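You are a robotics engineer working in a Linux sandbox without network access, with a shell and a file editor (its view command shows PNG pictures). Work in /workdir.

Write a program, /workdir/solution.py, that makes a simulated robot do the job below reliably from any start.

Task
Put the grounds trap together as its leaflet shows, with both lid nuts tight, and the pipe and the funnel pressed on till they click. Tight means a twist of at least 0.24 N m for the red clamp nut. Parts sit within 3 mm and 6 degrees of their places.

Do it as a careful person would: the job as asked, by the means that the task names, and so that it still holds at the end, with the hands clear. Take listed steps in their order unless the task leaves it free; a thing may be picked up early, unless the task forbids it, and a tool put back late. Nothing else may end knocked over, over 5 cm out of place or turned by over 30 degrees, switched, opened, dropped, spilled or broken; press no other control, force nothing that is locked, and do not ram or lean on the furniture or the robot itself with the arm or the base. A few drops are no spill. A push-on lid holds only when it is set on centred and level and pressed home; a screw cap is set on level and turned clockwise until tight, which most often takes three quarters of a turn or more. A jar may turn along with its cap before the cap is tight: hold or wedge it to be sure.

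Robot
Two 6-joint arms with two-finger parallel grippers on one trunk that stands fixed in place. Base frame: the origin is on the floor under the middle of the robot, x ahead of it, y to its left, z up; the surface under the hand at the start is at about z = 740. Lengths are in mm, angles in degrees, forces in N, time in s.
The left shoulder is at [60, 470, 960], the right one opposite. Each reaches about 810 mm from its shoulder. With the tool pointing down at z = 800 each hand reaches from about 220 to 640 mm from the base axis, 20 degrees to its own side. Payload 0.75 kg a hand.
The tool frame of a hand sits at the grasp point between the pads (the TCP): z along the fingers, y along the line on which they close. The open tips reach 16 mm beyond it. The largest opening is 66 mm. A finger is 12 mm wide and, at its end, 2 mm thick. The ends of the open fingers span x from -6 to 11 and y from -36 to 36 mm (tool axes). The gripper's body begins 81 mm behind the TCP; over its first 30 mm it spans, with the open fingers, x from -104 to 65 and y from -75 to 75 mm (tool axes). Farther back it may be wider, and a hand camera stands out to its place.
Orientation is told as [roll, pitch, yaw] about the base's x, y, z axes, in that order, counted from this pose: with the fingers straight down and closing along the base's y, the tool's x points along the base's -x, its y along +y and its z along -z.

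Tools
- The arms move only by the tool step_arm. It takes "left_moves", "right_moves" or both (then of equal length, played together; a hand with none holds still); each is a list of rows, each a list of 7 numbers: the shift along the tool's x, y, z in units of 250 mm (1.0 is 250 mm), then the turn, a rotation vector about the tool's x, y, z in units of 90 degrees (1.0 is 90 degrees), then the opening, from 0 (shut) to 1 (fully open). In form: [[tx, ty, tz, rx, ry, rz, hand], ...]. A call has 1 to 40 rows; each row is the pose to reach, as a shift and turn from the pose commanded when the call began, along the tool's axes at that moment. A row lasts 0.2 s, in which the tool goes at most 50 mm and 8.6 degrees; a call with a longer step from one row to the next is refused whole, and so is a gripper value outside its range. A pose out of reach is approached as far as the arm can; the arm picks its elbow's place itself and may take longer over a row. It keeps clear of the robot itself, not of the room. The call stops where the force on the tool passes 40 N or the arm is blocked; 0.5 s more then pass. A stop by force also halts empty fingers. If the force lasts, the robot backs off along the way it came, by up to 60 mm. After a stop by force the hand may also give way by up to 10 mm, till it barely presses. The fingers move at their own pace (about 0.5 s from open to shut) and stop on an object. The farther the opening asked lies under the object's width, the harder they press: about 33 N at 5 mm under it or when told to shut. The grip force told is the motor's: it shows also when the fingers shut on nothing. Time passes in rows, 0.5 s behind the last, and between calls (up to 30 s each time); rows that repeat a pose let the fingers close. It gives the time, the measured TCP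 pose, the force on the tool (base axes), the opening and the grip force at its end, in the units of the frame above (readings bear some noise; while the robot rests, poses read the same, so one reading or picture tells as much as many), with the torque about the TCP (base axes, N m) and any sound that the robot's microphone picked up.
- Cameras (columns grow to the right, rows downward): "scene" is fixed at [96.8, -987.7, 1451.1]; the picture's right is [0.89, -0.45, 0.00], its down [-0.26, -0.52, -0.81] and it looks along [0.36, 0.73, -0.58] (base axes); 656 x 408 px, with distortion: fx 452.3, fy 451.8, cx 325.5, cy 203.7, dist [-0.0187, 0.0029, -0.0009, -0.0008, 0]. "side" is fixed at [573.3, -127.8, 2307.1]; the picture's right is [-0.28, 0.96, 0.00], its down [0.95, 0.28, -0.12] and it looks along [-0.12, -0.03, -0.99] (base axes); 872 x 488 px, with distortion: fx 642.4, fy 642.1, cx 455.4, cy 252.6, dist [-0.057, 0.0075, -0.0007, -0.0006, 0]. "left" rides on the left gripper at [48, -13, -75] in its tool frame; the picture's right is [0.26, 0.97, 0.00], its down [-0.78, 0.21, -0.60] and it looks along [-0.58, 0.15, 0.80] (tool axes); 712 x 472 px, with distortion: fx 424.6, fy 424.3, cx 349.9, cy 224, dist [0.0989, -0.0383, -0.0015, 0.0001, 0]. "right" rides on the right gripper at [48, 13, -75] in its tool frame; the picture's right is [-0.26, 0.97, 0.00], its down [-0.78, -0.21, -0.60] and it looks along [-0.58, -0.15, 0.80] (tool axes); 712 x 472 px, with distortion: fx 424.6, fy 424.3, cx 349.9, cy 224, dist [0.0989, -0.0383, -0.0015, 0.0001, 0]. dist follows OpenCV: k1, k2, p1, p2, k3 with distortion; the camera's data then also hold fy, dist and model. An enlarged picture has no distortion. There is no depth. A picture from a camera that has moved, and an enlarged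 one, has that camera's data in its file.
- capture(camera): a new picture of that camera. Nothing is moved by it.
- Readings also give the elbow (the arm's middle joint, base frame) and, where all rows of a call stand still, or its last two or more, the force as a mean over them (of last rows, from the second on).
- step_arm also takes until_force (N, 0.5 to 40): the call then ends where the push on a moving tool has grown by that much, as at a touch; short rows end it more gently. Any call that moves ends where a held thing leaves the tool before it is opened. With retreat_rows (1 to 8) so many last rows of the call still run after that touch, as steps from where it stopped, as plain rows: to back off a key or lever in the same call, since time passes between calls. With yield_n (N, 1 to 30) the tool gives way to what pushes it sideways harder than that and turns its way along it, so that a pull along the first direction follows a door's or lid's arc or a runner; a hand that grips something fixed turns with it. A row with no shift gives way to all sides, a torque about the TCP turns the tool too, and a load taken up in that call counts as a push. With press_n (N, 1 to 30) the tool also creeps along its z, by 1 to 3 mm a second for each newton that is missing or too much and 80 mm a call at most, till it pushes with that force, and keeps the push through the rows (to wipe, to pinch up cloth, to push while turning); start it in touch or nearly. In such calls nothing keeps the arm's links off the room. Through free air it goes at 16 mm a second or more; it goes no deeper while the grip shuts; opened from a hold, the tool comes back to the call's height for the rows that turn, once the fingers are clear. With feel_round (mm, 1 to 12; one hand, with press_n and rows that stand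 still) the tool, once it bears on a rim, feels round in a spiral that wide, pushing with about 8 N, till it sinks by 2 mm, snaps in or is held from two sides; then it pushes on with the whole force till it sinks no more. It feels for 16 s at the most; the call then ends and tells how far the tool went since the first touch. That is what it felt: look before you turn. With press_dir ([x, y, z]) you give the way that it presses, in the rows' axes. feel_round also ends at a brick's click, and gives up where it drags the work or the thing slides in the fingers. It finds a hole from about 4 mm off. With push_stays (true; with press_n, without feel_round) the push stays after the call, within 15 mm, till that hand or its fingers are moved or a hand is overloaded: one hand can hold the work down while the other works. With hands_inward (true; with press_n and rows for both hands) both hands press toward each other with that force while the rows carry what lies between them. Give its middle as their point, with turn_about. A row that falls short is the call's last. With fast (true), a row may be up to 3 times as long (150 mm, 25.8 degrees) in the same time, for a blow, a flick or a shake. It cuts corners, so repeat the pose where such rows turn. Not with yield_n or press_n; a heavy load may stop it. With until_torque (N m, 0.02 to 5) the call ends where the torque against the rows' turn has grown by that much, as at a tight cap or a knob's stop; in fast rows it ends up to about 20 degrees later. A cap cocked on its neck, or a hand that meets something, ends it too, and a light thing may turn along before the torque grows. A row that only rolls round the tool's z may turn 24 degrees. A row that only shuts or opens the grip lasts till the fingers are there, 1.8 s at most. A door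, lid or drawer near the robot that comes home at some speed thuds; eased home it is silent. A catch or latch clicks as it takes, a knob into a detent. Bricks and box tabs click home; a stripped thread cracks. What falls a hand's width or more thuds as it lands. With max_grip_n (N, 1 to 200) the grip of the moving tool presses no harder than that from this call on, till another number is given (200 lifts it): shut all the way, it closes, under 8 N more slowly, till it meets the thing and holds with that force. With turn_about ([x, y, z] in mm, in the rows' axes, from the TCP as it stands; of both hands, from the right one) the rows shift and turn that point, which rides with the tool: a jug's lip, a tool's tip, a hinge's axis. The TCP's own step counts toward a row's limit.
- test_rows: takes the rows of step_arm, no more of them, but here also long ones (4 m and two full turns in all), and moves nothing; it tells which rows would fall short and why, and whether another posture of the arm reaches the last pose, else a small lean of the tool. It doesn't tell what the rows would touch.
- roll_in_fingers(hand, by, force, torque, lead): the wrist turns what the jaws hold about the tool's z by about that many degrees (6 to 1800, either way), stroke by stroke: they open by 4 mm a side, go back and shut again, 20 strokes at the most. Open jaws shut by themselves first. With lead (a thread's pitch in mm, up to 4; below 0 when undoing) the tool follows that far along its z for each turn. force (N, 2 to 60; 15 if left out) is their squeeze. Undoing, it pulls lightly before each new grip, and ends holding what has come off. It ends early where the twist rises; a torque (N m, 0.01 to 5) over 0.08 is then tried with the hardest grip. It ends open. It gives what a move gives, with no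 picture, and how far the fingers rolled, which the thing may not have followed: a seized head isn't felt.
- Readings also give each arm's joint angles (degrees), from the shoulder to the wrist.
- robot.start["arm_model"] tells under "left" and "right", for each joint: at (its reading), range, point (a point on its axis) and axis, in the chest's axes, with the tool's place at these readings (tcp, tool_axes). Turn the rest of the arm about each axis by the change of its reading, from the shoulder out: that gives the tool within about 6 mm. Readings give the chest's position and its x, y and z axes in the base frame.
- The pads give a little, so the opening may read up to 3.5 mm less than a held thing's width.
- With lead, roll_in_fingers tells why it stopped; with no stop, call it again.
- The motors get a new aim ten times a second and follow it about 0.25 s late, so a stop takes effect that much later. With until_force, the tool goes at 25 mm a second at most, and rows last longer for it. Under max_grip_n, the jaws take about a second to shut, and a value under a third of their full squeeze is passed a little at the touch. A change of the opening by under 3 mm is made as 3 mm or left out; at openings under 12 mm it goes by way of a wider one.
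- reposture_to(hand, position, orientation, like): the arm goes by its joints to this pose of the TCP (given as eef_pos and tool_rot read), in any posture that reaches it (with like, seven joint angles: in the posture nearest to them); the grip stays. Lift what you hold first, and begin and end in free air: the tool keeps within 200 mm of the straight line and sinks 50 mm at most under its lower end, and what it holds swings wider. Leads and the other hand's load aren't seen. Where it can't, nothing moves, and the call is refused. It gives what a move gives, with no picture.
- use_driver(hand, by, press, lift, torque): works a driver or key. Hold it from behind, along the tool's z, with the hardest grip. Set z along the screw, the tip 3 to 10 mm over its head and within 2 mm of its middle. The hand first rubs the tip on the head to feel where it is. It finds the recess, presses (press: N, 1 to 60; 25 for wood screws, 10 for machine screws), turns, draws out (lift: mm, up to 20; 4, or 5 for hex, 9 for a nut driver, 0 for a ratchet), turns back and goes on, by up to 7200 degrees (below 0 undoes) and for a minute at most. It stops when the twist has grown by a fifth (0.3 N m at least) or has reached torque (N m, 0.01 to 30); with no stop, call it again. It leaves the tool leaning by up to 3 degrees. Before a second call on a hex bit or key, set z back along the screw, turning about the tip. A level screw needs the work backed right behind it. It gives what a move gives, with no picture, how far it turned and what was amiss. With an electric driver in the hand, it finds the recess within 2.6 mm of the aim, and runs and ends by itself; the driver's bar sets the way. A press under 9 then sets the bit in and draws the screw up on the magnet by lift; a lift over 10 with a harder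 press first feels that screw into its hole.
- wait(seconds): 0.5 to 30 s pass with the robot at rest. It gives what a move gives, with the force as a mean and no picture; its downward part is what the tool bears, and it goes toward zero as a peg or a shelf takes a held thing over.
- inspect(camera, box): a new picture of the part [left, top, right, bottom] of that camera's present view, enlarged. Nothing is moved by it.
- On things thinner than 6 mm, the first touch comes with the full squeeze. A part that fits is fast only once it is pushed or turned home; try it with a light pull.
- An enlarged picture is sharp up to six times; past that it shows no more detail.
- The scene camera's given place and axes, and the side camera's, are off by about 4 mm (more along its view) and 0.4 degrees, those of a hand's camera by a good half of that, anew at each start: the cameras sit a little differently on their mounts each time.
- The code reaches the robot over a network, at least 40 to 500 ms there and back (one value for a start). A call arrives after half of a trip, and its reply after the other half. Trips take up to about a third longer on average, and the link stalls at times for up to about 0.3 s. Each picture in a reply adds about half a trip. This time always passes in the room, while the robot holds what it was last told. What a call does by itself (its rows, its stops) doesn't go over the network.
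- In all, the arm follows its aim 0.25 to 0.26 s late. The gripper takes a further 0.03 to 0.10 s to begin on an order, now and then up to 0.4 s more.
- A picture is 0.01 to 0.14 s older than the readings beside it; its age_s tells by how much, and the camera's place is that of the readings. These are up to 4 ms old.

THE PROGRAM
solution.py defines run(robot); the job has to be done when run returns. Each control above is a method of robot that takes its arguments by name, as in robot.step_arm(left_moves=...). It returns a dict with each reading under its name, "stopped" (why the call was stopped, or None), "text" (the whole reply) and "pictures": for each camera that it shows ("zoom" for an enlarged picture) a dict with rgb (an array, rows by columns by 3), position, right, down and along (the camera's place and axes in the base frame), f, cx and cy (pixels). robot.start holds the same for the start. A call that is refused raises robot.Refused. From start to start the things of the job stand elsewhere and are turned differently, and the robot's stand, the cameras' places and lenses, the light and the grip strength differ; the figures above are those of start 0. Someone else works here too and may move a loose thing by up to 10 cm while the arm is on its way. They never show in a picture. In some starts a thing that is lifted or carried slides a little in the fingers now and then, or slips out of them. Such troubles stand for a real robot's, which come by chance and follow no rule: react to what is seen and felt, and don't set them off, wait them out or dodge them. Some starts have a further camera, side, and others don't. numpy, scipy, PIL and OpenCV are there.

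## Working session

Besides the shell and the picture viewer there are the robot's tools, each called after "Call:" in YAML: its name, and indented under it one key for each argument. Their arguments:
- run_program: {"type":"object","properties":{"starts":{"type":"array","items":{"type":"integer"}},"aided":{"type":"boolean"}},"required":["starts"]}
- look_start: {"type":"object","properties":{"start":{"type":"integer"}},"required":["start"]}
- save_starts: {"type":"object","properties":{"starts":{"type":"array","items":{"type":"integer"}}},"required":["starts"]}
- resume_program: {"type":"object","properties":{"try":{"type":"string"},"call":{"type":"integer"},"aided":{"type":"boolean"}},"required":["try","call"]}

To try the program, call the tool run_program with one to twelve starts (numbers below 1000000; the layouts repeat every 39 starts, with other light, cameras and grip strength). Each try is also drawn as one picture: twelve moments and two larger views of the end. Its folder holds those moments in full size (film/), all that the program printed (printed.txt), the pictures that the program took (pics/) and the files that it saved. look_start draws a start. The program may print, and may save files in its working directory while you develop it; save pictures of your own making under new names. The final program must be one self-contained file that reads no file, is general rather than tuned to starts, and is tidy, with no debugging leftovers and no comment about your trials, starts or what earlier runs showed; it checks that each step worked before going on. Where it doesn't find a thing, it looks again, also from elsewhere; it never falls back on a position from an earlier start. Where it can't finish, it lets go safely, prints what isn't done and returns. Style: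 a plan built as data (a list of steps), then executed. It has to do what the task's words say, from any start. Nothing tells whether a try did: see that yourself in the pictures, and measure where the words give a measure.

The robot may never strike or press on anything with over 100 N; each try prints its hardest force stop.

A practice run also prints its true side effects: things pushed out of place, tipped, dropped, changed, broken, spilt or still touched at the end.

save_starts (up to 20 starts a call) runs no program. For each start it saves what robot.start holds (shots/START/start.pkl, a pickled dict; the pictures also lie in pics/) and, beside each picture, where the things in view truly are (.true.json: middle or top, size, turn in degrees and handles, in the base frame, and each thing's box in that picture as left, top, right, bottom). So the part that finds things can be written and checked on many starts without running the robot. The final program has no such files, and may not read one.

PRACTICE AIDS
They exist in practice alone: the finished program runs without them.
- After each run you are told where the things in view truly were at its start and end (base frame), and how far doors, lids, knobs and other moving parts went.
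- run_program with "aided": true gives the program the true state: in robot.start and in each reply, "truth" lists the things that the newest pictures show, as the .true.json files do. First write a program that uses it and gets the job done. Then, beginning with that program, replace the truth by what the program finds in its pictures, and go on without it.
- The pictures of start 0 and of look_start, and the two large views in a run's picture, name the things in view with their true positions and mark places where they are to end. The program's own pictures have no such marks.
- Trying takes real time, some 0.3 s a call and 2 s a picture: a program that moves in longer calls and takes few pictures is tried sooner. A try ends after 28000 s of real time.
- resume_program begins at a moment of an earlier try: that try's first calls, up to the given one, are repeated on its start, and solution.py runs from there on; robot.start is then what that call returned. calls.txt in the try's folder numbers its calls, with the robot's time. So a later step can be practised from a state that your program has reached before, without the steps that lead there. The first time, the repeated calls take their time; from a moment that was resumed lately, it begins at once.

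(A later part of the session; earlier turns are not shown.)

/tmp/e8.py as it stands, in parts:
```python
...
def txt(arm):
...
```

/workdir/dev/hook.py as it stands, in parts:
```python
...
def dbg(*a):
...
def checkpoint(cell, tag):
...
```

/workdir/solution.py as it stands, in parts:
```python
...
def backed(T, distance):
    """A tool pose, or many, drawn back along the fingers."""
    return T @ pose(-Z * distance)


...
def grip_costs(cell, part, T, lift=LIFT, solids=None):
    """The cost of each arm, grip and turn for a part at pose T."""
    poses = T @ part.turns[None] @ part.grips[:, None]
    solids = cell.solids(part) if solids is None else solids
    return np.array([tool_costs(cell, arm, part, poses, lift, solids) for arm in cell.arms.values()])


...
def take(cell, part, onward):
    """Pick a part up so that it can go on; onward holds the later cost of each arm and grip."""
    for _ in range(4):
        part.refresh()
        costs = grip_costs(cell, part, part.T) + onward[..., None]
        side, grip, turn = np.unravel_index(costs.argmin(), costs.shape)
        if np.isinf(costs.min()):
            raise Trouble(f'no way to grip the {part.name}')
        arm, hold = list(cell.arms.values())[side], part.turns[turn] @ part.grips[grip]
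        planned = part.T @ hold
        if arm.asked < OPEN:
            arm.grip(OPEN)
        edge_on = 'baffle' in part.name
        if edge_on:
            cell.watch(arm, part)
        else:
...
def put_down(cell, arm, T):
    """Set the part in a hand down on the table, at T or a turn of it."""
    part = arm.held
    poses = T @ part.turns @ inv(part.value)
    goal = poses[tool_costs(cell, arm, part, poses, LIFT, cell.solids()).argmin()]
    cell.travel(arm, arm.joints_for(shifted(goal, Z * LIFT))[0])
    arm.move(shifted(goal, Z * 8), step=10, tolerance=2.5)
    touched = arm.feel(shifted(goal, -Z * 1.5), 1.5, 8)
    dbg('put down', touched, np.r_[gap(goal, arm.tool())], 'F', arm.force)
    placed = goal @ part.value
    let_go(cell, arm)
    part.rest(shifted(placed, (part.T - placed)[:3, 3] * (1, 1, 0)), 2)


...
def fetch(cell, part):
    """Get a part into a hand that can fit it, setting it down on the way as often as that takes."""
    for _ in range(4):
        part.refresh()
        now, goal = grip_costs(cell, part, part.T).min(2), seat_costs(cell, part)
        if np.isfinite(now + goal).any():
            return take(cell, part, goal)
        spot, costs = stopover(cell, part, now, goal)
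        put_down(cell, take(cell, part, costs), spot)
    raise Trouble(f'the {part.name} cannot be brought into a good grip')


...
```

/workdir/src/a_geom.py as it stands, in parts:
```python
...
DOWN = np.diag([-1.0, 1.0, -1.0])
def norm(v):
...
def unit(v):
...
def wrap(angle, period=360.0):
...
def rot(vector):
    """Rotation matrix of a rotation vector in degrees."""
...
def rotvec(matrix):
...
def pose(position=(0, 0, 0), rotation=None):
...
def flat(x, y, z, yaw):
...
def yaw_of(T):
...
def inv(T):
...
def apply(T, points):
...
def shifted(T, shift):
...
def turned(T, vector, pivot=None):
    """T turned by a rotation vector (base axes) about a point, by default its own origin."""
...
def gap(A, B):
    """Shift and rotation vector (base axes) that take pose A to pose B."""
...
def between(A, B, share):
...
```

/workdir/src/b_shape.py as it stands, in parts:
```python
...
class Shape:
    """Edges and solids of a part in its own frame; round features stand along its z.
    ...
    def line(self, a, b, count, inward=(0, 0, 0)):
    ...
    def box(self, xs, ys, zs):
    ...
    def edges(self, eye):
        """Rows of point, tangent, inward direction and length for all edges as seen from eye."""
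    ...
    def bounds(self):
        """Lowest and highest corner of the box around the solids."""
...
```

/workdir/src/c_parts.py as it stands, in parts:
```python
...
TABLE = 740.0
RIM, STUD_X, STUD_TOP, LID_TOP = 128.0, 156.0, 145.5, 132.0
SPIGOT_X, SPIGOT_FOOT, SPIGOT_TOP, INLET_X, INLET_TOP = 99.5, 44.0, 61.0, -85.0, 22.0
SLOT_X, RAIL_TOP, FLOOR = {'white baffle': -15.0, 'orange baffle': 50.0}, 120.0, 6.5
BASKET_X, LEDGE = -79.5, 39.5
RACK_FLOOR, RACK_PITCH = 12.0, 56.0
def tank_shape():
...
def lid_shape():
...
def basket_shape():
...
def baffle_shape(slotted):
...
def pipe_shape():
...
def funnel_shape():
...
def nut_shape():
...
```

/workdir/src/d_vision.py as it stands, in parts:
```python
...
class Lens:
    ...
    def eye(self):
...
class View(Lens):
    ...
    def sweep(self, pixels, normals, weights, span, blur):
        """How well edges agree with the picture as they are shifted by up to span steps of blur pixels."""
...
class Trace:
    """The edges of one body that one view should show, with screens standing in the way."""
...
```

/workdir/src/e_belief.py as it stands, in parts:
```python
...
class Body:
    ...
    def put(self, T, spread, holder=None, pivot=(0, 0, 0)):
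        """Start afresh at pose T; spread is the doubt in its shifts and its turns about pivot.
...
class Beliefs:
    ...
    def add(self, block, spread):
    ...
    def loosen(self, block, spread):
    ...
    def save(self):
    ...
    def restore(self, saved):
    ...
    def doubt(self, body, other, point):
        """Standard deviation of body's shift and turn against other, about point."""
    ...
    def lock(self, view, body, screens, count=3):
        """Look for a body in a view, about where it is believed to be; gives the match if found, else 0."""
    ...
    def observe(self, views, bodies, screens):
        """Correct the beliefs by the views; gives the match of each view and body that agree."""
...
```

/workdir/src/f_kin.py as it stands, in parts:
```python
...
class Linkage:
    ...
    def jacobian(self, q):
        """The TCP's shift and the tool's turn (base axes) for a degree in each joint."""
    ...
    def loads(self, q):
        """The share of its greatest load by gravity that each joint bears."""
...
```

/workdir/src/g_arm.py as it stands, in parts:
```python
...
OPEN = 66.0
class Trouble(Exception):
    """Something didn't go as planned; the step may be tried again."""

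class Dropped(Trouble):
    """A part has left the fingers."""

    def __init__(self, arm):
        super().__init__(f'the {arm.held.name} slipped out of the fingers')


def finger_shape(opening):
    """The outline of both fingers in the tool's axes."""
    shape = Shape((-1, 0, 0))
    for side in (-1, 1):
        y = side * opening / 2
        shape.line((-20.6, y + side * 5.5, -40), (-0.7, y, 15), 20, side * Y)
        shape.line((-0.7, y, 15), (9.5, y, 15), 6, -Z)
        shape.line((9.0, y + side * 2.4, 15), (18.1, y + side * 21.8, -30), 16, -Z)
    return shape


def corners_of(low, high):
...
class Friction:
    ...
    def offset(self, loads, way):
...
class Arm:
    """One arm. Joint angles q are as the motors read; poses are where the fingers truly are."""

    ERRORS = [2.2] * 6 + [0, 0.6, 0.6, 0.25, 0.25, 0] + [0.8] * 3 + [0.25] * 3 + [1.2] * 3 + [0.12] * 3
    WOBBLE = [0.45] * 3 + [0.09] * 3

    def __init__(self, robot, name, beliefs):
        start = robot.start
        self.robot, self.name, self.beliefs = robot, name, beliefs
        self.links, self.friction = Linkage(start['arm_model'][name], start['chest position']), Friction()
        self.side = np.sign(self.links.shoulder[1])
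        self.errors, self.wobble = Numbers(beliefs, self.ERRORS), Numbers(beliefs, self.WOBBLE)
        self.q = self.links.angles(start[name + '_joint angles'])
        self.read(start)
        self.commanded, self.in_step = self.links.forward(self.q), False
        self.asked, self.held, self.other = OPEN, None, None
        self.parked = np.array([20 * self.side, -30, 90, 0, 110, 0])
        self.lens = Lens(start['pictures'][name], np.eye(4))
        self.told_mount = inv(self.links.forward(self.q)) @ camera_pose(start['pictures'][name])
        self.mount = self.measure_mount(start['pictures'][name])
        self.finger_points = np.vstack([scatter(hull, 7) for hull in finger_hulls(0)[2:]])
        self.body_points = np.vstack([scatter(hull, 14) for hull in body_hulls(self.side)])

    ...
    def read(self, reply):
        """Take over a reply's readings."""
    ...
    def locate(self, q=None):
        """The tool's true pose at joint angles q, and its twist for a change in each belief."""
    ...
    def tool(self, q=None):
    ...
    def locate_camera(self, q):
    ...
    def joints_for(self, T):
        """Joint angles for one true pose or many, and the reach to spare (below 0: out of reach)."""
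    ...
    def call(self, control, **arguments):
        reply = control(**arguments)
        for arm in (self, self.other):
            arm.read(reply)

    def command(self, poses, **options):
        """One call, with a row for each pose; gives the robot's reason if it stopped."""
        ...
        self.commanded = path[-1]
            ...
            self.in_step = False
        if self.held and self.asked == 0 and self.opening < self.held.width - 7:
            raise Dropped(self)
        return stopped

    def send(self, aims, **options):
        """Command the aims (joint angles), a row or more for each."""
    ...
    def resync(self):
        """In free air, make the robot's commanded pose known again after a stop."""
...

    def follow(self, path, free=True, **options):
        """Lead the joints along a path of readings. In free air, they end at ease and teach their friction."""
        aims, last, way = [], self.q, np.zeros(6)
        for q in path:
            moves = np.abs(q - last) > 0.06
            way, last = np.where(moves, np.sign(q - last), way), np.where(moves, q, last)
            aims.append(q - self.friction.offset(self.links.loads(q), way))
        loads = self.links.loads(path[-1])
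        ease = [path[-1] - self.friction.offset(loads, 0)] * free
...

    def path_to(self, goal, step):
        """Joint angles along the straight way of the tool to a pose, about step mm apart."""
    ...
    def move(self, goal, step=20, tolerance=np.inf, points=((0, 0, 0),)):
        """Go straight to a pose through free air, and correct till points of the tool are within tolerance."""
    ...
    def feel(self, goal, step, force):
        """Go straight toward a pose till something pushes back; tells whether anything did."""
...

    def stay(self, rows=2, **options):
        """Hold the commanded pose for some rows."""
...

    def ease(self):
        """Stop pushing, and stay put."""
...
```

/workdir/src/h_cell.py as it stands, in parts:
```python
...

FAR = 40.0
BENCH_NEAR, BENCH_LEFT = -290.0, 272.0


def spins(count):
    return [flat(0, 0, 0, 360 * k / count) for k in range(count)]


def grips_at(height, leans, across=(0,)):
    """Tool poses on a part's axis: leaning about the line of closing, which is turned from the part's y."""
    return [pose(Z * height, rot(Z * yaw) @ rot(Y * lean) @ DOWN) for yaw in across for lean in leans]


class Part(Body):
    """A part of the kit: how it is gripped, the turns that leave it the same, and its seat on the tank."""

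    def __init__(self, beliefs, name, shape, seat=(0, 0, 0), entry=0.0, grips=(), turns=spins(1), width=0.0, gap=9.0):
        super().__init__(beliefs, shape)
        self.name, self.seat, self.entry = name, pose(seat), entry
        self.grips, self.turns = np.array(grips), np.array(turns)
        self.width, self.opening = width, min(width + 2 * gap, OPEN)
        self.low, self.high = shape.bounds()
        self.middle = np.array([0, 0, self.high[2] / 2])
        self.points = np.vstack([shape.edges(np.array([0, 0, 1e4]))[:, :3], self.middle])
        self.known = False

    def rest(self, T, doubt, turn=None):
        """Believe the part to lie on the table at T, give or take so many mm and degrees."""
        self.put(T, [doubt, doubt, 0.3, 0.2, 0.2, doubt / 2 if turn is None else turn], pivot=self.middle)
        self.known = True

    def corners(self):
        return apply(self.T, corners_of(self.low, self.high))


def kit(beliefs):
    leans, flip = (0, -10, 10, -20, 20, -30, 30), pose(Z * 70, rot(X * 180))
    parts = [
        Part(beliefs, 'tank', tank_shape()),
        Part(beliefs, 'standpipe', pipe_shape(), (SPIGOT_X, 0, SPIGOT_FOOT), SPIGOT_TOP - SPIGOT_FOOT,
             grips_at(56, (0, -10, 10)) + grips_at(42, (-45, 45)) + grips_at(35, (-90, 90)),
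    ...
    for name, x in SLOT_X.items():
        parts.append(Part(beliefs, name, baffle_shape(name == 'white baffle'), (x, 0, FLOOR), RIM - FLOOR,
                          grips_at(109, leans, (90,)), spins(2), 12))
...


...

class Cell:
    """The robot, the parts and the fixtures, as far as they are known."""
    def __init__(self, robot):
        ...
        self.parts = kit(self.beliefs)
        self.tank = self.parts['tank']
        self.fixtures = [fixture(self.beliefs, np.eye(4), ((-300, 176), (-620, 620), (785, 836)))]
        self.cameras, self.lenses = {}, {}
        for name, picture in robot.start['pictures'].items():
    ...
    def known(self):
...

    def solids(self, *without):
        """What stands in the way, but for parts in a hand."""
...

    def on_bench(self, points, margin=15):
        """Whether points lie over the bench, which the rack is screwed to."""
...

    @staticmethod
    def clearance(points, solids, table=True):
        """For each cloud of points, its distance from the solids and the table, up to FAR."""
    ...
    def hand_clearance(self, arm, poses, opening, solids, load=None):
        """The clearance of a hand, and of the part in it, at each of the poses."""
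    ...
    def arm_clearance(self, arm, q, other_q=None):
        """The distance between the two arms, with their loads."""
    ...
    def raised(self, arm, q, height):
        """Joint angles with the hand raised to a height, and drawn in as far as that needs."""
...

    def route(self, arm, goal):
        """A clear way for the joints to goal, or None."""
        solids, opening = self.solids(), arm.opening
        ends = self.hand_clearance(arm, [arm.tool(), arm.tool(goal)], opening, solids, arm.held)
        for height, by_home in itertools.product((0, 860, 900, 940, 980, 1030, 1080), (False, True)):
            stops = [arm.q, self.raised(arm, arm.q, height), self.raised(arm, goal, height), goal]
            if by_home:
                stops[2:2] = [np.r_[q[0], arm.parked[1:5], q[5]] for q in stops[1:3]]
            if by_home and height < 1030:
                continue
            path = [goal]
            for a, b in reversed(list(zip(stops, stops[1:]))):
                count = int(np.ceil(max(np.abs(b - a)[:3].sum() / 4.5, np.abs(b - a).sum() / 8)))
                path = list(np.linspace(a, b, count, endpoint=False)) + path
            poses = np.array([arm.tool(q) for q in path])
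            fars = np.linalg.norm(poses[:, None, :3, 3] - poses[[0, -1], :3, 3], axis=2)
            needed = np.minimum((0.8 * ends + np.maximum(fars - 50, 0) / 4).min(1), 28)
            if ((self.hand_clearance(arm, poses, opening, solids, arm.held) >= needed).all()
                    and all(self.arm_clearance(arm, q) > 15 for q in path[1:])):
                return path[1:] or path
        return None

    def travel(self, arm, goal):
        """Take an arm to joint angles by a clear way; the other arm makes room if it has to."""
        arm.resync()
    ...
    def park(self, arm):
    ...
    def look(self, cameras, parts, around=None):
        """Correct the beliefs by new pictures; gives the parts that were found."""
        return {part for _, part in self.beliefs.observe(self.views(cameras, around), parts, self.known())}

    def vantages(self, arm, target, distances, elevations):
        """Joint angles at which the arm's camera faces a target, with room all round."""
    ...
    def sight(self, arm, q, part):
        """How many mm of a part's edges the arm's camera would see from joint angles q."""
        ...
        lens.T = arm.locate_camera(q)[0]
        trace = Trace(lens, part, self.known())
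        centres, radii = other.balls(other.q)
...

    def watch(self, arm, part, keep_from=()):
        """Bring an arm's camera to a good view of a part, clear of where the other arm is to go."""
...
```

View /workdir/v/a.png

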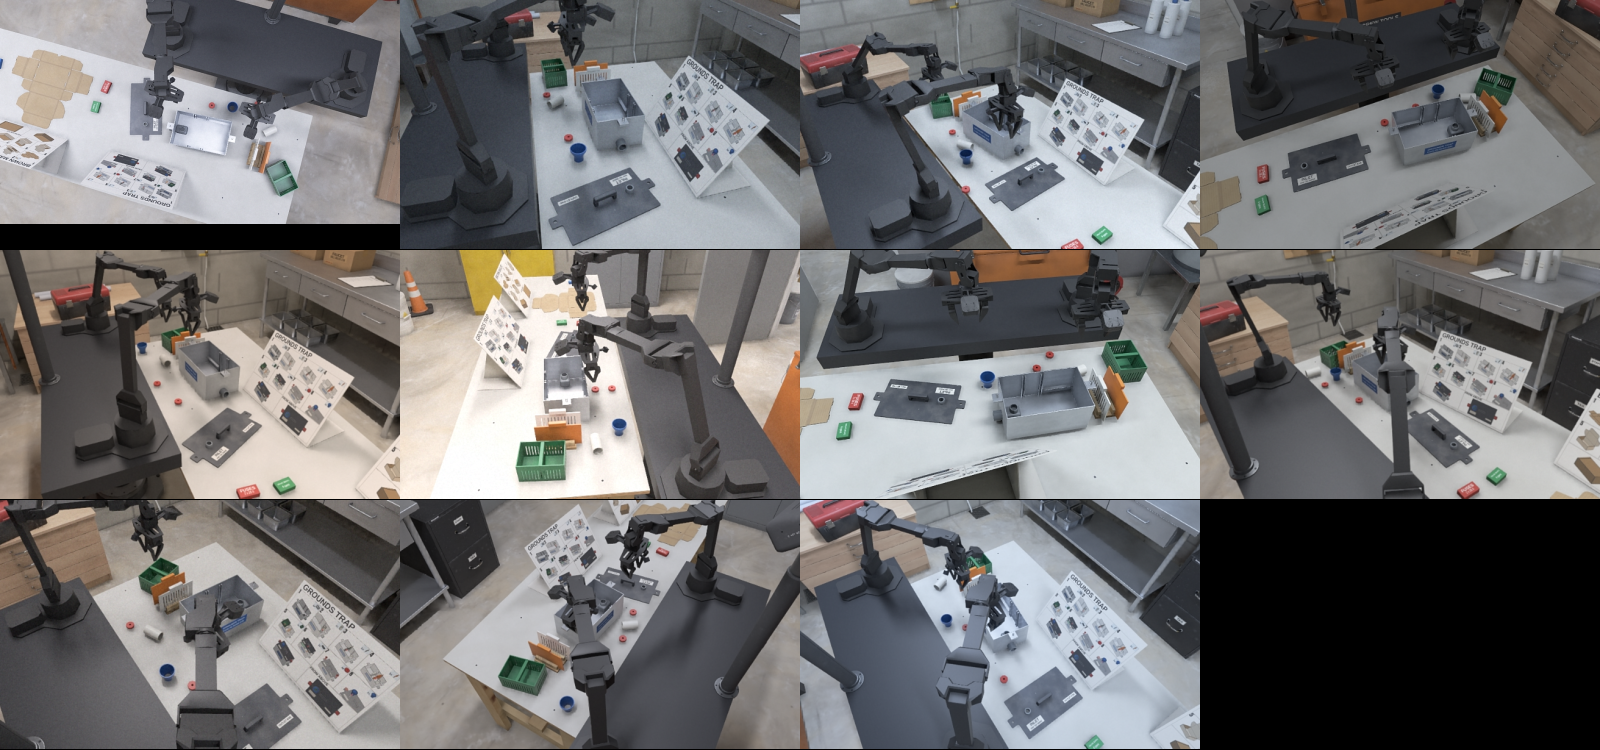

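```bash
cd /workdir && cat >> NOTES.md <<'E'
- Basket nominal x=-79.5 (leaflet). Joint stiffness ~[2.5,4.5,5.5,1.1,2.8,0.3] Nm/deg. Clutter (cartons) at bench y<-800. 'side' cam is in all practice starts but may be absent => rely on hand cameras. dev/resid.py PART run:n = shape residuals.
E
cp -r src old/src_0630 && python3 - <<'E'
p='/workdir/src/g_arm.py'; s=open(p).read()
s=s.replace('''    WOBBLE = [0.45] * 3 + [0.09] * 3
''','''    WOBBLE = [0.45] * 3 + [0.09] * 3
    STIFFNESS = np.array([2.5, 4.5, 5.5, 1.1, 2.8, 0.3])  # N m for a degree
''')
s=s.replace("self.asked, self.held, self.other = OPEN, None, None","self.asked, self.held, self.other, self.sounds = OPEN, None, None, ''")
s=s.replace('''        for arm in (self, self.other):
            arm.read(reply)
''','''        self.sounds += str(reply.get('heard', ''))
        for arm in (self, self.other):
            arm.read(reply)
''')
s=s.replace('''    def follow(self, path, free=True, **options):
        """Lead the joints along a path of readings. In free air, they end at ease and teach their friction."""
        aims, last, way = [], self.q, np.zeros(6)
        for q in path:
            moves = np.abs(q - last) > 0.06
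            way, last = np.where(moves, np.sign(q - last), way), np.where(moves, q, last)
            aims.append(q - self.friction.offset(self.links.loads(q), way))
''','''    def strain(self, q, force):
        """How far the aims have to lie beyond joint angles q for the TCP to exert a force."""
        return np.degrees(np.asarray(force) @ self.links.jacobian(q)[:3]) / 1000 / self.STIFFNESS

    def follow(self, path, free=True, forces=None, **options):
        """Lead the joints along a path of readings. In free air, they end at ease and teach their friction."""
        aims, last, way = [], self.q, np.zeros(6)
        for q in path:
            moves = np.abs(q - last) > 0.06
            way, last = np.where(moves, np.sign(q - last), way), np.where(moves, q, last)
            aims.append(q - self.friction.offset(self.links.loads(q), way))
        if forces is not None:
            aims = [aim + self.strain(q, force) for aim, q, force in zip(aims, path, forces)]
''')
s=s.replace('''    def stay(self, rows=2, **options):''','''    def push(self, limit, give):
        """Push straight down, harder and harder, till something snaps or the tool has sunk by give."""
        start, height, exerted, self.sounds = self.q, self.tool()[2, 3], np.zeros(3), ''
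        way = np.sign(self.strain(start, -Z).round(2))
        for wanted in (*range(8, limit, 4), limit, limit):
            exerted += np.clip(self.force - Z * wanted, -8, 8) * (0.5, 0.5, 0.8)
            aim = start + self.strain(start, exerted) - self.friction.offset(self.links.loads(start), way)
            if self.send([aim] * 2) or 'snap' in self.sounds or height - self.tool()[2, 3] > give:
                break
        self.ease()
        return 'snap' in self.sounds

    def stay(self, rows=2, **options):''')
open(p,'w').write(s)

p='/workdir/src/h_cell.py'; s=open(p).read()
a=s.index('FAR = 40.0'); b=s.index('class Cell:')
s=s[:a]+'''FAR = 40.0
BENCH = (-290.0, -740.0), (412.0, 272.0)  # the free part of the bench, seen from the white baffle in its rack


def spins(count):
    return [flat(0, 0, 0, 360 * k / count) for k in range(count)]


def grips_at(height, leans, across=(0,)):
    """Tool poses on a part's axis: leaning about the line of closing, which is turned from the part's y."""
    return [pose(Z * height, rot(Z * yaw) @ rot(Y * lean) @ DOWN) for yaw in across for lean in leans]


class Part(Body):
    """A part of the kit.

    seats: its poses in the tank's frame once fitted; entry: how far above that it begins to engage.
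    grips: tool poses in its own frame; width: its size between the fingers; turns: the turns that leave it the same.
    stands: the ways it can rest on the table; tint: how much redder and yellower than the table it is, if at all.
    """

    def __init__(self, beliefs, name, shape, seat=(0, 0, 0), top=0.0, grips=(), turns=1, width=0.0, tint=None):
        super().__init__(beliefs, shape)
        self.name, self.seats, self.entry, self.tint = name, [pose(seat)], top - seat[2], tint
        self.grips, self.turns, self.stands = np.array(grips), np.array(spins(turns)), [pose()]
        self.width, self.opening = width, min(width + 20, OPEN)
        self.low, self.high = shape.bounds()
        self.middle = np.array([0, 0, self.high[2] / 2])
        self.points = np.vstack([shape.edges(np.array([0, 0, 1e4]))[:, :3], self.middle])
        self.known = self.fitted = False

    def rest(self, T, doubt, turn=None):
        """Believe the part to lie at T, give or take so many mm and degrees."""
        lean = 2 if 'baffle' in self.name else 0.2
        self.put(T, [doubt, doubt, 0.3, lean, lean, doubt / 2 if turn is None else turn], pivot=self.middle)
        self.known = True

    def centre(self):
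        return apply(self.T, self.middle)

    def corners(self, T=None):
        return apply(self.T if T is None else T, corners_of(self.low, self.high))

    def layings(self, step):
        """The different poses in which it can rest at the origin, about step degrees apart."""
        poses = []
        for stand in self.stands:
            period = 360 / len(self.turns) if abs(stand[2, 2]) > 0.99 else 360
            poses += [flat(0, 0, 0, yaw) @ stand for yaw in np.arange(0, period, step)]
        return poses


class Ghost:
    """A shape at some pose: a fixture, or a part where it might be."""

    def __init__(self, shape, T):
        self.shape, self.T = shape, T
        self.low, self.high = shape.bounds()

    def refresh(self):
        pass


def fixture(T, xs, ys, zs):
    shape = Shape()
    shape.box(xs, ys, zs)
    return Ghost(shape, T)


def kit(beliefs):
    leans, flip = (0, -10, 10, -20, 20, -30, 30), pose(Z * 70, rot(X * 180))
    pipe_grips = grips_at(56, leans[:3]) + grips_at(42, (-45, 45)) + grips_at(35, (-90, 90))
    pipe = Part(beliefs, 'standpipe', pipe_shape(), (SPIGOT_X, 0, SPIGOT_FOOT), SPIGOT_TOP,
                pipe_grips + [flip @ grip for grip in pipe_grips[:5]], 24, 39)
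    pipe.seats.append(pipe.seats[0] @ flip)
    pipe.stands += [flip, pose((-35, 0, 19.5), rot(Y * 90))]
    parts = [
        Part(beliefs, 'tank', tank_shape()),
        Part(beliefs, 'lid', lid_shape(), (0, 0, RIM), STUD_TOP, grips_at(29, leans, (0, 180)), 1, 13),
        Part(beliefs, 'basket', basket_shape(), (BASKET_X, 0, LEDGE), RIM, grips_at(71, leans), 2, 12, (-0.17, 0))]
    for name, tint in (('orange baffle', (0.19, 0.35)), ('white baffle', None)):
        parts.append(Part(beliefs, name, baffle_shape(tint is None), (SLOT_X[name], 0, FLOOR), RIM,
                          grips_at(109, leans, (90,)), 2, 12, tint))
        parts[-1].stands = [pose(Z * RACK_FLOOR)]
    parts.append(Part(beliefs, 'funnel', funnel_shape(), (INLET_X, 0, LID_TOP), RIM + INLET_TOP,
                      grips_at(48, leans[:5]), 24, 56, (-0.17, -0.35)))
    for name, x in (('first nut', -STUD_X), ('second nut', STUD_X)):
        parts.append(Part(beliefs, name, nut_shape(), (x, 0, LID_TOP), STUD_TOP, grips_at(17.5, leans[:5]), 24, 33, (0.27, 0.16)))
    return {part.name: part for part in parts + [pipe]}


'''+s[b:]
s=s.replace('''        self.tank = self.parts['tank']
        self.fixtures = [fixture(self.beliefs, np.eye(4), ((-300, 176), (-620, 620), (785, 836)))]
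''','''        self.tank, self.lid, self.bench = self.parts['tank'], self.parts['lid'], None
        self.fixtures = [fixture(np.eye(4), (-300, 176), (-620, 620), (785, 836))]
''')
a=s.index('    def on_bench'); b=s.index('    @staticmethod\n    def clearance')
s=s[:a]+'''    def set_bench(self, T):
        """Place the bench, the rack that is screwed to it, and the room taken by the leaflet's stand."""
        self.bench = T
        self.fixtures[1:] = [fixture(T, (-62, 62), (-25, 81), (0, 32)), fixture(T, (130, 400), (-760, -220), (0, 200)),
                             fixture(T, (190, 400), (-760, -220), (0, 280))]

    def on_bench(self, points, margin=15):
        """Whether points lie over the free part of the bench."""
        local = apply(inv(self.bench), points)[..., :2]
        return ((local > np.add(BENCH[0], margin)) & (local < np.subtract(BENCH[1], margin))).all(-1)

    def seat(self, part, seat):
        """A part's pose once it is fitted."""
        base = self.lid if part.name == 'funnel' and self.lid.fitted else self.tank
        base.refresh()
        return base.T @ inv(base.seats[0]) @ seat

'''+s[b:]
a=s.index('    def route(self'); b=s.index('    def travel(self')
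s=s[:a]+'''    def route(self, arm, goal):
        """A clear way for the joints to goal, or None."""
        solids, opening, best = self.solids(), arm.opening, (0.35, None)
        ends = self.hand_clearance(arm, [arm.tool(), arm.tool(goal)], opening, solids, arm.held)
        for height in (0, 860, 900, 940, 980, 1030, 1080, 1100):
            stops = [arm.q, self.raised(arm, arm.q, height), self.raised(arm, goal, height), goal]
            if height == 1100:
                stops[2:2] = [np.r_[q[0], arm.parked[1:5], q[5]] for q in stops[1:3]]
            path = [goal]
            for a, b in reversed(list(zip(stops, stops[1:]))):
                count = int(np.ceil(max(np.abs(b - a)[:3].sum() / 4.5, np.abs(b - a).sum() / 8)))
                path = list(np.linspace(a, b, count, endpoint=False)) + path
            poses = np.array([arm.tool(q) for q in path])
            fars = np.linalg.norm(poses[:, None, :3, 3] - poses[[0, -1], :3, 3], axis=2)
            needed = np.minimum((ends - 0.2 * np.abs(ends) + np.maximum(fars - 50, 0) / 4).min(1), 28)
            short = needed - self.hand_clearance(arm, poses, opening, solids, arm.held)
            share = 1 - (short / np.maximum(needed, 3)).max()
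            if share > best[0] and all(self.arm_clearance(arm, q) > 15 for q in path[1:]):
                best = share, path[1:] or path
                if share >= 1:
                    break
        return best[1]

'''+s[b:]
s=s.replace("self.beliefs.observe(self.views(cameras, around), parts, self.known())}","self.beliefs.observe(self.views(cameras, around), parts, self.screens())}")
s=s.replace('''    def solids(self, *without):''','''    def screens(self):
        """What may hide a part from a camera."""
        return self.known() + self.fixtures[:2]

    def solids(self, *without):''')
s=s.replace("trace = Trace(lens, part, self.known())","trace = Trace(lens, part, self.screens())")
a=s.index('    def watch(self')
s=s[:a]+'''    def watch(self, arm, parts, keep_from=(), anew=False):
        """Bring an arm's camera to a good view of parts, clear of where the other arm is to go."""
        self.known()
        target = parts[0].centre()
        options = self.vantages(arm, target, (300, 380, 460), (30, 45, 60))
        options = [q for q in options if np.abs(q - arm.q).max() > 20] if anew else [arm.q, *options]
        options = [q for q in options if all(self.arm_clearance(arm, q, at) > 30 for at in (None, *keep_from))]
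        merits = []
        for q in options:
            sights = [self.sight(arm, q, part) for part in parts]
            distance = max(norm(arm.locate_camera(q)[0][:3, 3] - target), 300)
            merits.append(np.prod(sights) ** (1 / len(parts)) / np.sqrt(distance) * (1 - np.abs(q - arm.q).max() / 1000))
        for k in np.argsort(merits)[::-1][:8]:
            if options[k] is arm.q:
                return
            if self.route(arm, options[k]):
                return self.travel(arm, options[k])
        self.park(arm)
'''
open(p,'w').write(s)
E
cat > src/i_find.py <<'E'


# ----------------------------------------------------------------------------------------------
# Finding parts whose place isn't known
# ----------------------------------------------------------------------------------------------

class Levelled(View):
    """A view redrawn as a plan of the level at some height: what lies there keeps its shape anywhere."""

    CORNER, SIZE, GRID = np.array([140.0, -800.0]), (340, 780), 2.0

    def __init__(self, view, height):
        self.level = height
        grid = np.stack(np.meshgrid(*map(np.arange, self.SIZE)), -1) * self.GRID + self.CORNER
        pixels = view.project(np.dstack([grid, np.full(grid.shape[:2], height)]))
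        rgb = cv2.remap(cv2.GaussianBlur(view.rgb, (0, 0), 0.6), pixels.astype(np.float32), None, cv2.INTER_LINEAR)
        super().__init__({'rgb': rgb, 'f': 250, 'cx': 0, 'cy': 0}, lambda: (view.T, None))
        self.free, self.grain = view.shows(pixels).astype(np.uint8), view.grain

    def project(self, points):
        rays = points - self.eye()
        return ((self.eye() + rays * (self.level - self.eye()[2]) / rays[..., 2:])[..., :2] - self.CORNER) / self.GRID

    def shows(self, pixels):
        return np.ones(pixels.shape[:-1], bool)

    def patches(self, tint, least):
        """The middles of the patches of a colour that cover at least so many square mm."""
        seen = self.tones[self.free > 0]
        colour = self.tones[..., 1:] - np.median(seen[seen[:, 0] >= np.median(seen[:, 0])], axis=0)[1:]
        along = colour @ unit(np.array(tint))
        mask = (along > 0.45 * norm(tint)) & (along > 0.93 * np.linalg.norm(colour, axis=2)) & (self.free > 0)
        mask = cv2.morphologyEx(mask.astype(np.uint8), cv2.MORPH_CLOSE, np.ones((5, 5), np.uint8))
        _, _, stats, middles = cv2.connectedComponentsWithStats(mask)
        return middles[1:][stats[1:, cv2.CC_STAT_AREA] * self.GRID ** 2 > least] * self.GRID + self.CORNER

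    def squares(self, size):
        """The middles of the squares of a grid that the view reaches into."""
        places = np.argwhere(self.free)[::20, ::-1] * self.GRID + self.CORNER
        return np.unique(np.rint(places / size), axis=0) * size


def may_lie(cell, part, T):
    """Whether there is room for a part at T."""
    points = apply(T, (part.points + 9 * part.middle * (0, 0, 1)) * (0.8, 0.8, 0.1))
    others = [other for other in cell.solids(part) if other not in cell.fixtures[1:]]
    return cell.clearance(points, others, table=False) > 0 and (cell.bench is None or cell.on_bench(points, -45).all())


def sightings(cell, view, part, count=4):
    """Poses on the table in which the edges of a part agree best with a view."""
    radius = norm(part.high[:2])
    plan = Levelled(view, TABLE + np.median(part.points[:, 2]) if radius > 50 else TABLE + 20)
    if plan.free.sum() < 500:
        return []
    blur = 2 + int(radius > 50)
    places = plan.squares(150) if part.tint is None else plan.patches(part.tint, radius ** 2 / 3)
    span, found = int((80 if part.tint is None else 0.6 * radius) / blur / plan.GRID) + 1, []
    for place, laying in itertools.product(places, part.layings(min(700 / radius, 15))):
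        T = shifted(laying, (*place, TABLE))
        trace = Trace(plan, Ghost(part.shape, T))
        some = slice(None, None, len(trace.points) // 120 + 1)
        score = plan.sweep(trace.pixels[some], trace.normals[some], trace.lengths[some], span, blur)
        v, u = np.unravel_index(score.argmax(), score.shape)
        found.append((score[v, u], shifted(T, np.array([u - span, v - span, 0]) * blur * plan.GRID)))
    poses = []
    for _, T in sorted(found, key=lambda entry: -entry[0])[:150]:
        fresh = all(norm(apply(T, part.middle) - apply(other, part.middle)) > 12 or abs(T[:3, 2] @ other[:3, 2]) < 0.8
                    for other in poses)
        if len(poses) < count and fresh and may_lie(cell, part, T):
            poses.append(T)
    return poses


def try_poses(cell, view, part, poses, doubt):
    """Believe in that one of the poses which a view bears out best, if any does; gives its lead over the next."""
    beliefs, results = cell.beliefs, []
    start = beliefs.save()
    for T in poses:
        part.rest(T, doubt, 4)
        match = beliefs.lock(view, part, cell.screens())
        seen = Trace(view, part, cell.screens()).seen
        dbg('  try', part.name, T[:2, 3], '%.0f' % yaw_of(T), 'match %.2f seen %.0f' % (match, seen))
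        if match > 0.52 and seen > 4 * norm(part.high[:2]) and may_lie(cell, part, part.T):
            results.append(((match - 0.5) * seen, beliefs.save()))
        beliefs.restore(start)
    results.sort(key=lambda entry: -entry[0])
    part.known = bool(results)
    if results:
        beliefs.restore(results[0][1])
    part.refresh()
    view.refresh()
    return results[0][0] - max([0] + [merit for merit, _ in results[1:]]) if results else 0


def spot(cell, camera, view, part, doubt):
    """Look for a part in a view, and make sure of it in an enlarged one."""
    if not try_poses(cell, view, part, sightings(cell, view, part), doubt):
        return
    half_turn = [part.T @ flat(0, 0, 0, 180)] if len(part.turns) == 1 else []
    if not half_turn:
        view, = cell.views([camera], part.corners())
    part.known = try_poses(cell, view, part, [part.T] + half_turn, doubt) > (12 if half_turn else 5)


def stations(cell, near):
    """Cameras to search with, one after the other; hand cameras are brought over a part of the bench."""
    targets = [(440, 60), (420, 400), (420, -300), (270, 170), (270, -90), (290, 450), (600, 300), (580, -80), (330, -520)]
    targets = [np.array([x, y, TABLE]) for x, y in targets]
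    if near is not None:
        targets = [near] + sorted(targets, key=lambda target: norm(target - near))
    for turn, elevations in enumerate(((75, 85), (50, 60))):
        for target in targets:
            for arm in sorted(cell.arms.values(), key=lambda arm: norm(arm.links.shoulder - target) * (1 - 2 * turn)):
                options = [] if arm.held else cell.vantages(arm, target, (400, 440), elevations)
                options = [q for q in options if arm.tool(q)[2, 3] > TABLE + 220]
                if options:
                    cell.park(arm.other)
                    cell.travel(arm, min(options, key=lambda q: norm((q - arm.parked) * (1, 1, 1, 1, 1, 0.3))))
                    yield arm.name
                    break
        for arm in cell.arms.values():
            cell.park(arm)
        yield from cell.cameras


def find_rack(cell, camera):
    """The white baffle stands in the rack next to the orange one; the two give the bench's frame."""
    orange, white = cell.parts['orange baffle'], cell.parts['white baffle']
    beside = [flat(*apply(orange.T, X * side * RACK_PITCH)[:2], orange.T[2, 3], yaw_of(orange.T)) for side in (-1, 1)]
    view, = cell.views([camera], np.vstack([white.corners(T) for T in beside]))
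    white.known = try_poses(cell, view, white, beside, 3) > 20
    if white.known:
        across = orange.T[:3, 0] * np.sign((orange.centre() - white.centre()) @ orange.T[:3, 0])
        cell.set_bench(flat(*white.T[:2, 3], TABLE, np.degrees(np.arctan2(-across[0], across[1]))))


def search(cell, parts, near=None, doubt=8):
    """Look from one place after the other till all the parts are found."""
    for part in parts:
        part.known = False
    for camera in stations(cell, near):
        view, = cell.views([camera])
        for part in parts:
            if not part.known and part.name != 'white baffle':
                spot(cell, camera, view, part, doubt)
            elif not part.known and cell.parts['orange baffle'].known:
                find_rack(cell, camera)
        if all(part.known for part in parts):
            return
    raise Trouble('could not find the ' + ', the '.join(part.name for part in parts if not part.known))
E
cat > src/j_hand.py <<'E'


# ----------------------------------------------------------------------------------------------
# Picking and placing; a hold is an arm with one of a part's grips, and costs say how awkward it is
# ----------------------------------------------------------------------------------------------

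STANDOFF, LIFT, REGRIP = 65.0, 40.0, 8.0


def backed(T, distance):
    """A tool pose, or many, drawn back along the fingers."""
    return T @ pose(-Z * distance)


def reach_costs(arm, poses, lift):
    """How awkward each tool pose is to reach, to back off from and to lift from; infinite where it can't be."""
    costs, upright = np.full(poses.shape[:-2], np.inf), poses[..., 2, 2] < -0.65
    some = poses[upright]
    spare = arm.joints_for(np.array([some, backed(some, STANDOFF), pose(Z * lift) @ some]))[1].min(0)
    lean = np.degrees(np.arccos(np.minimum(-some[:, 2, 2], 1)))
    costs[upright] = np.where(spare > 0, lean / 10 + 8 / (1 + np.abs(spare) / 8), np.inf)
    return costs


def tool_costs(cell, arm, opening, poses, lift, solids):
    """The same, with what stands near the hand."""
    costs = reach_costs(arm, poses, lift)
    good = np.isfinite(costs)
    if good.any():
        room = np.min([cell.hand_clearance(arm, backed(poses[good], back), opening, solids) for back in (0, 30)], axis=0)
        costs[good] += np.where(room < 2, np.inf, 40 / np.maximum(room, 2))
    return costs


def grip_costs(cell, part, T, lift=LIFT, solids=None):
    """The cost of each arm, grip and turn for a part at pose T."""
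    poses = T @ part.turns[None] @ part.grips[:, None]
    solids = cell.solids(part) if solids is None else solids
    return np.array([tool_costs(cell, arm, part.opening, poses, lift, solids) for arm in cell.arms.values()])


def rough_costs(cell, part, poses, lift=LIFT):
    """The cost of each hold for a part at each of many poses, by reach alone."""
    turns = part.turns[::len(part.turns) // 12 or 1]
    tools = np.array(poses)[:, None, None] @ (turns[None] @ part.grips[:, None])
    return np.stack([reach_costs(arm, tools, lift).min(2) for arm in cell.arms.values()], 1)


def for_fitting(part, costs):
    """A nut can only be turned in a grip along its axis."""
    if 'nut' in part.name:
        costs[..., 1:] = np.inf
    return costs


def seat_costs(cell, part):
    """The cost of each hold for fitting a part."""
    costs = [grip_costs(cell, part, cell.seat(part, seat), part.entry + 15).min(2) for seat in part.seats]
    return for_fitting(part, np.min(costs, axis=0))


def take(cell, part, onward):
    """Pick a part up so that it can go on; onward holds the later cost of each hold. Tells whether that worked."""
    part.refresh()
    costs = grip_costs(cell, part, part.T) + onward[..., None]
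    if np.isinf(costs.min()):
        raise Trouble(f'no way to grip the {part.name}')
    side, grip, turn = np.unravel_index(costs.argmin(), costs.shape)
    arm, hold = list(cell.arms.values())[side], part.turns[turn] @ part.grips[grip]
    planned, edge_on = part.T @ hold, 'baffle' in part.name
    if arm.asked < OPEN:
        arm.grip(OPEN)
    if edge_on:
        cell.park(arm.other)
        cell.watch(arm, [part])
    else:
        cell.travel(arm, arm.joints_for(backed(planned, STANDOFF))[0])
    if not part.holder:
        cell.beliefs.loosen(part, [2, 2, 0, 0, 0, 1])
    if part not in cell.look([arm.name], [part], part.corners() if edge_on else None):
        raise Missing(part)
    grasp = part.T @ hold
    if norm(gap(planned, grasp)[0]) > 15:
        return False
    if edge_on:
        cell.travel(arm, arm.joints_for(backed(grasp, STANDOFF))[0])
    arm.grip(part.opening)
    arm.move(backed(grasp, 32), tolerance=2.5)
    arm.move(grasp, step=8, tolerance=1.2)
    arm.grip(0)
    dbg('grasp', part.name, arm.name, grip, turn, 'miss', np.r_[gap(grasp, arm.tool())], 'open', arm.opening, 'cost %.1f' % costs.min())
    if abs(arm.opening + 1 - part.width) > 4:
        arm.grip(part.opening)
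        arm.move(backed(grasp, STANDOFF))
        raise Missing(part)
    off = inv(arm.tool()) @ grasp
    in_hand = pose(off[:3, 3] * (1, 0, 1), rot(Y * rotvec(off)[1])) @ inv(part.grips[grip])
    rise = LIFT + (part.entry if part.holder else 0)
    part.put(in_hand, [0.8, 0.4, 0.8, 0.6, 1.2, 0.6], holder=arm, pivot=part.grips[grip][:3, 3])
    arm.held = part
    arm.move(shifted(arm.tool(), Z * rise), step=8)
    return True


def draw_back(arm, distance=STANDOFF):
    arm.follow(arm.path_to(backed(arm.tool(), distance), 8), free=False)
    arm.resync()


def release(cell, arm, holder=None):
    """Open the fingers; the part stays on the table or on its holder."""
    part = arm.held
    arm.ease()
    part.refresh()
    arm.grip(part.opening)
    arm.held = None
    if holder:
        part.put(inv(holder.locate()[0]) @ part.T, [1, 1, 1, 1, 1, 1], holder, part.middle)
    else:
        part.rest(part.T, 2)


def put_down(cell, arm, T):
    """Set the part in a hand down on the table, at T or a turn of it."""
    part = arm.held
    poses = T @ part.turns @ inv(part.value)
    goal = poses[tool_costs(cell, arm, part.opening, poses, LIFT, cell.solids()).argmin()]
    cell.travel(arm, arm.joints_for(shifted(goal, Z * LIFT))[0])
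    arm.move(shifted(goal, Z * 10), step=10, tolerance=2.5)
    touched = arm.feel(shifted(goal, -Z * 2), 1.5, 8)
    dbg('put down', touched, np.r_[gap(goal, arm.tool())], 'F', arm.force)
    placed = goal @ part.value
    release(cell, arm)
    part.rest(shifted(placed, (part.T - placed)[:3, 3] * (1, 1, 0)), 2)
    draw_back(arm)


def free_spots(cell, part, solids):
    """Poses in which a part could rest on the table with room round it."""
    places = np.array([(x, y, TABLE) for x in range(240, 600, 40) for y in range(-520, 680, 40)], float)
    spots = np.array([shifted(laying, place) for place in places for laying in part.layings(45)])
    points = part.points[::len(part.points) // 40] @ spots[:, :3, :3].transpose(0, 2, 1) + spots[:, None, :3, 3]
    return spots[cell.on_bench(points).all(1) & (cell.clearance(points, solids, table=False) > 25)]


def stopover(cell, part, now, goal, solids):
    """The spot on the table that is next on the best way from the holds of now to those of goal, and its costs."""
    spots = free_spots(cell, part, solids)
    far = np.linalg.norm(spots[:, :3, 3] - part.T[:3, 3], axis=1)[:, None, None] / 200
    costs, checked = rough_costs(cell, part, spots) + 2, set()
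    for _ in range(150 if len(spots) else 0):
        later = goal
        for _ in range(4):
            later = np.minimum(later, (costs + (costs + later).min((1, 2), keepdims=True)).min(0) + REGRIP)
        totals = (now + costs + far).min((1, 2)) + (costs + later).min((1, 2))
        best = totals.argmin()
        if np.isinf(totals[best]):
            break
        if best in checked:
            return spots[best], costs[best]
        costs[best] = grip_costs(cell, part, spots[best], solids=solids).min(2)
        checked.add(best)
    raise Trouble(f'no place to set the {part.name} down')


def holder_of(cell, part):
    return next((arm for arm in cell.arms.values() if arm.held is part), None)


def fetch(cell, part):
    """Get a part into a hand that can fit it, setting it down on the way as often as that takes."""
    for _ in range(9):
        part.refresh()
        now, goal = grip_costs(cell, part, part.T).min(2), seat_costs(cell, part)
        if np.isfinite(now + goal).any():
            if take(cell, part, goal):
                return holder_of(cell, part)
        else:
            spot_pose, costs = stopover(cell, part, now, goal, cell.solids(part))
            if take(cell, part, costs):
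                put_down(cell, holder_of(cell, part), spot_pose)
    raise Trouble(f'the {part.name} cannot be brought into a good grip')
E
cat > src/k_tank.py <<'E'


# ----------------------------------------------------------------------------------------------
# Sliding the tank to where the hands reach all its seats; it is too heavy to lift
# ----------------------------------------------------------------------------------------------

SLIDE_FORCE, SLIDE_RADIUS, WALL_GRIP = 18.0, 130.0, 112.0
WALLS = ([((x, side * 84, WALL_GRIP), 0) for side in (-1, 1) for x in (-105, -75, -45, 17, 80, 105)]
         + [((side * 139, y, WALL_GRIP), 90) for side in (-1, 1) for y in (-42, 42)])


def loose_parts(cell):
    return [part for part in cell.known() if part is not cell.tank and not part.holder and 'baffle' not in part.name]


def room_for_tank(cell, poses, points):
    """The distance between points and the tank, as a filled box with its lugs, at each of the poses."""
    local = np.abs((points - poses[:, None, :3, 3]) @ poses[:, :3, :3])[..., :2]
    boxes = [np.linalg.norm(np.maximum(local - half, 0), axis=-1) for half in ((140, 85), (172, 18))]
    return np.minimum(*boxes).min(-1)


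def fixed_points(cell):
    """Points along what the tank mustn't meet: the robot's stand, the rack with its baffles, the leaflet."""
    stays = cell.fixtures + [part for part in cell.known() if 'baffle' in part.name and not part.holder]
    outlines = [apply(body.T, corners_of(body.low, body.high)[[0, 2, 6, 4, 0]]) for body in stays]
    return np.vstack([np.linspace(a, b, int(norm(a - b) / 20) + 2) for line in outlines for a, b in zip(line, line[1:])])


def passable(cell, poses):
    """Whether the tank keeps off the fixtures and on the bench at each of the poses."""
    points = fixed_points(cell)
    least = min(room_for_tank(cell, cell.tank.T[None], points)[0] - 1, 15)
    feet = corners_of((-140, -85, 0), (140, 85, 0))[::2] @ poses[:, :3, :3].transpose(0, 2, 1) + poses[:, None, :3, 3]
    return (room_for_tank(cell, poses, points) >= least) & cell.on_bench(feet, 0).all(1)


def distance_of(A, B):
    """How far apart two poses of the tank are, in mm of sliding."""
    return np.hypot(norm(A[:2, 3] - B[:2, 3]), SLIDE_RADIUS * np.radians(wrap(yaw_of(A) - yaw_of(B))))


def berth(cell):
    """The best place for the tank to take the parts that are left; None if it is good enough as it stands."""
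    here = cell.tank.T
    shifts = itertools.product(range(-340, 101, 20), range(-280, 281, 20), range(-48, 49, 12))
    poses = np.array([here] + [shifted(turned(here, Z * yaw), (x, y, 0)) for x, y, yaw in shifts])
    poses = poses[(poses[:, 0, 3] < 520) & passable(cell, poses) | (np.arange(len(poses)) == 0)]
    costs = np.array([distance_of(here, T) for T in poses]) / 60 + 1.5 * (np.arange(len(poses)) > 0)
    for part in sorted(cell.known(), key=lambda part: len(part.grips) * len(part.turns) * ('nut' not in part.name)):
        if part is not cell.tank and not part.fitted:
            live = np.isfinite(costs)
            now = np.minimum(rough_costs(cell, part, [part.T])[0], np.inf if 'baffle' in part.name else 12)
            fitting = for_fitting(part, rough_costs(cell, part, poses[live] @ part.seats[0], part.entry + 30))
            costs[live] += (now + fitting).min((1, 2))
    for part in loose_parts(cell):
        costs[1:] += (room_for_tank(cell, poses[1:], apply(part.T, part.points[::4])) < 30) * norm(part.high) / 20
    for k in np.argsort(costs)[:200]:
        if np.isfinite(costs[k]) and passable(cell, np.array([between(here, poses[k], share / 8) for share in range(9)])).all():
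            dbg('berth', here[:2, 3], '%.0f' % yaw_of(here), 'cost %.1f' % costs[0], '->', poses[k][:2, 3], '%.0f' % yaw_of(poses[k]), 'cost %.1f' % costs[k])
            return poses[k] if k else None
    raise Trouble('no place for the tank is within reach of both hands')


def stroke(cell, goal):
    """The pull or push on a wall that brings the tank nearest to goal: the arm, its grip, the force, the tank's way."""
    here, options = cell.tank.T, []
    for (point, yaw), angle in itertools.product(WALLS, (-104, -90, -76, 76, 90, 104)):
        force = rot(Z * (yaw + angle))[:, 0]
        spin = np.cross(point, force)[2] / SLIDE_RADIUS ** 2
        step = flat(*force * 5 / norm(force + spin * np.cross(Z, point)),
                    np.degrees(spin * 5 / norm(force + spin * np.cross(Z, point))))
        way = np.array(list(itertools.accumulate([here] + [step] * 26, np.matmul)))
        left = np.where(np.cumprod(passable(cell, way)), [distance_of(T, goal) for T in way], np.inf)
        if left.min() < left[0] - 6:
            options.append((left.min() + abs(abs(angle) - 90) / 5, point, yaw, force, way[:left.argmin() + 1]))
    for _, point, yaw, force, way in sorted(options, key=lambda option: option[0]):
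        grips = pose(point) @ np.array(grips_at(0, (0, -15, 15, -28, 28), (yaw, yaw + 180)))
        costs = [tool_costs(cell, arm, 24, here @ grips, LIFT, cell.solids()) + reach_costs(arm, way[-1] @ grips, LIFT)
                 + np.where(cell.hand_clearance(arm, way[-1] @ grips, 24, cell.solids(cell.tank)) > 10, 0, np.inf)
                 for arm in cell.arms.values()]
        side, grip = np.unravel_index(np.argmin(costs), np.shape(costs))
        if np.isfinite(costs[side][grip]):
            return list(cell.arms.values())[side], grips[grip], force, way
    return None


def clear_way(cell, way):
    """Set one part aside that lies in the tank's way or would be hemmed in by it; tells whether there was one."""
    for part in loose_parts(cell):
        beside = cell.solids(part, cell.tank) + [Ghost(cell.tank.shape, way[-1])]
        if (room_for_tank(cell, way, apply(part.T, part.points)).min() < 22
                or grip_costs(cell, part, part.T, solids=beside).min() > 20):
            now = grip_costs(cell, part, part.T).min(2)
            if np.isfinite(now).any():
                swept = [fixture(T, (-175, 175), (-95, 95), (0, RIM + 18)) for T in (*way[::4], way[-1])]
                fitting = for_fitting(part, np.min([rough_costs(cell, part, [way[-1] @ seat])[0] for seat in part.seats], axis=0))
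                spot_pose, costs = stopover(cell, part, now, fitting, cell.solids(part) + swept)
                if take(cell, part, costs):
                    put_down(cell, holder_of(cell, part), spot_pose)
                return True
    return False


def slide(cell, arm, grip, force, way):
    """Grip a wall, draw the tank along a way, and see where it has got to."""
    tank = cell.tank
    cell.travel(arm, arm.joints_for(backed(tank.T @ grip, STANDOFF))[0])
    if tank not in cell.look([arm.name], [tank]):
        raise Missing(tank)
    way = tank.T @ inv(way[0]) @ way
    arm.grip(24)
    arm.move(backed(way[0] @ grip, 38), tolerance=2.5)
    arm.move(way[0] @ grip, step=8, tolerance=2.5)
    arm.grip(0)
    ramp = np.minimum(np.arange(1, len(way) + 1) / 3, 1)
    arm.follow(arm.joints_for(way @ grip)[0], free=False, forces=way[:, :3, :3] @ force * SLIDE_FORCE * ramp[:, None])
    dbg('slid', arm.name, grip[:3, 3], force, len(way), 'miss', np.r_[gap(way[-1] @ grip, arm.tool())], 'F', arm.force, arm.opening)
    arm.ease()
    arm.grip(24)
    tank.rest(shifted(way[-1], gap(way[-1] @ grip, arm.tool())[0] * (1, 1, 0)), 5 + len(way) / 4, 2 + len(way) / 6)
    draw_back(arm)
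    arm.grip(OPEN)
    cell.watch(arm, [tank])
    if tank not in cell.look([arm.name], [tank]):
        raise Missing(tank)


def bring_tank(cell):
    for _ in range(24):
        cell.known()
        goal = berth(cell)
        plan = None if goal is None else stroke(cell, goal)
        if plan is None:
            return
        way = plan[-1]
        if not clear_way(cell, np.array([*way, *(between(way[-1], goal, share / 8) for share in range(9))])):
            slide(cell, *plan)
    raise Trouble('the tank does not come to its place')
E
python3 - <<'E'
p='/workdir/src/g_arm.py'; s=open(p).read()
a=s.index('class Dropped'); b=s.index('def finger_shape')
s=s[:a]+'''class Missing(Trouble):
    """A part isn't where it was believed to be."""

    def __init__(self, part, why='is not where it was'):
        super().__init__(f'the {part.name} {why}')
        self.part = part


'''+s[b:]
s=s.replace('''            raise Dropped(self)
''','''            part, self.held = self.held, None
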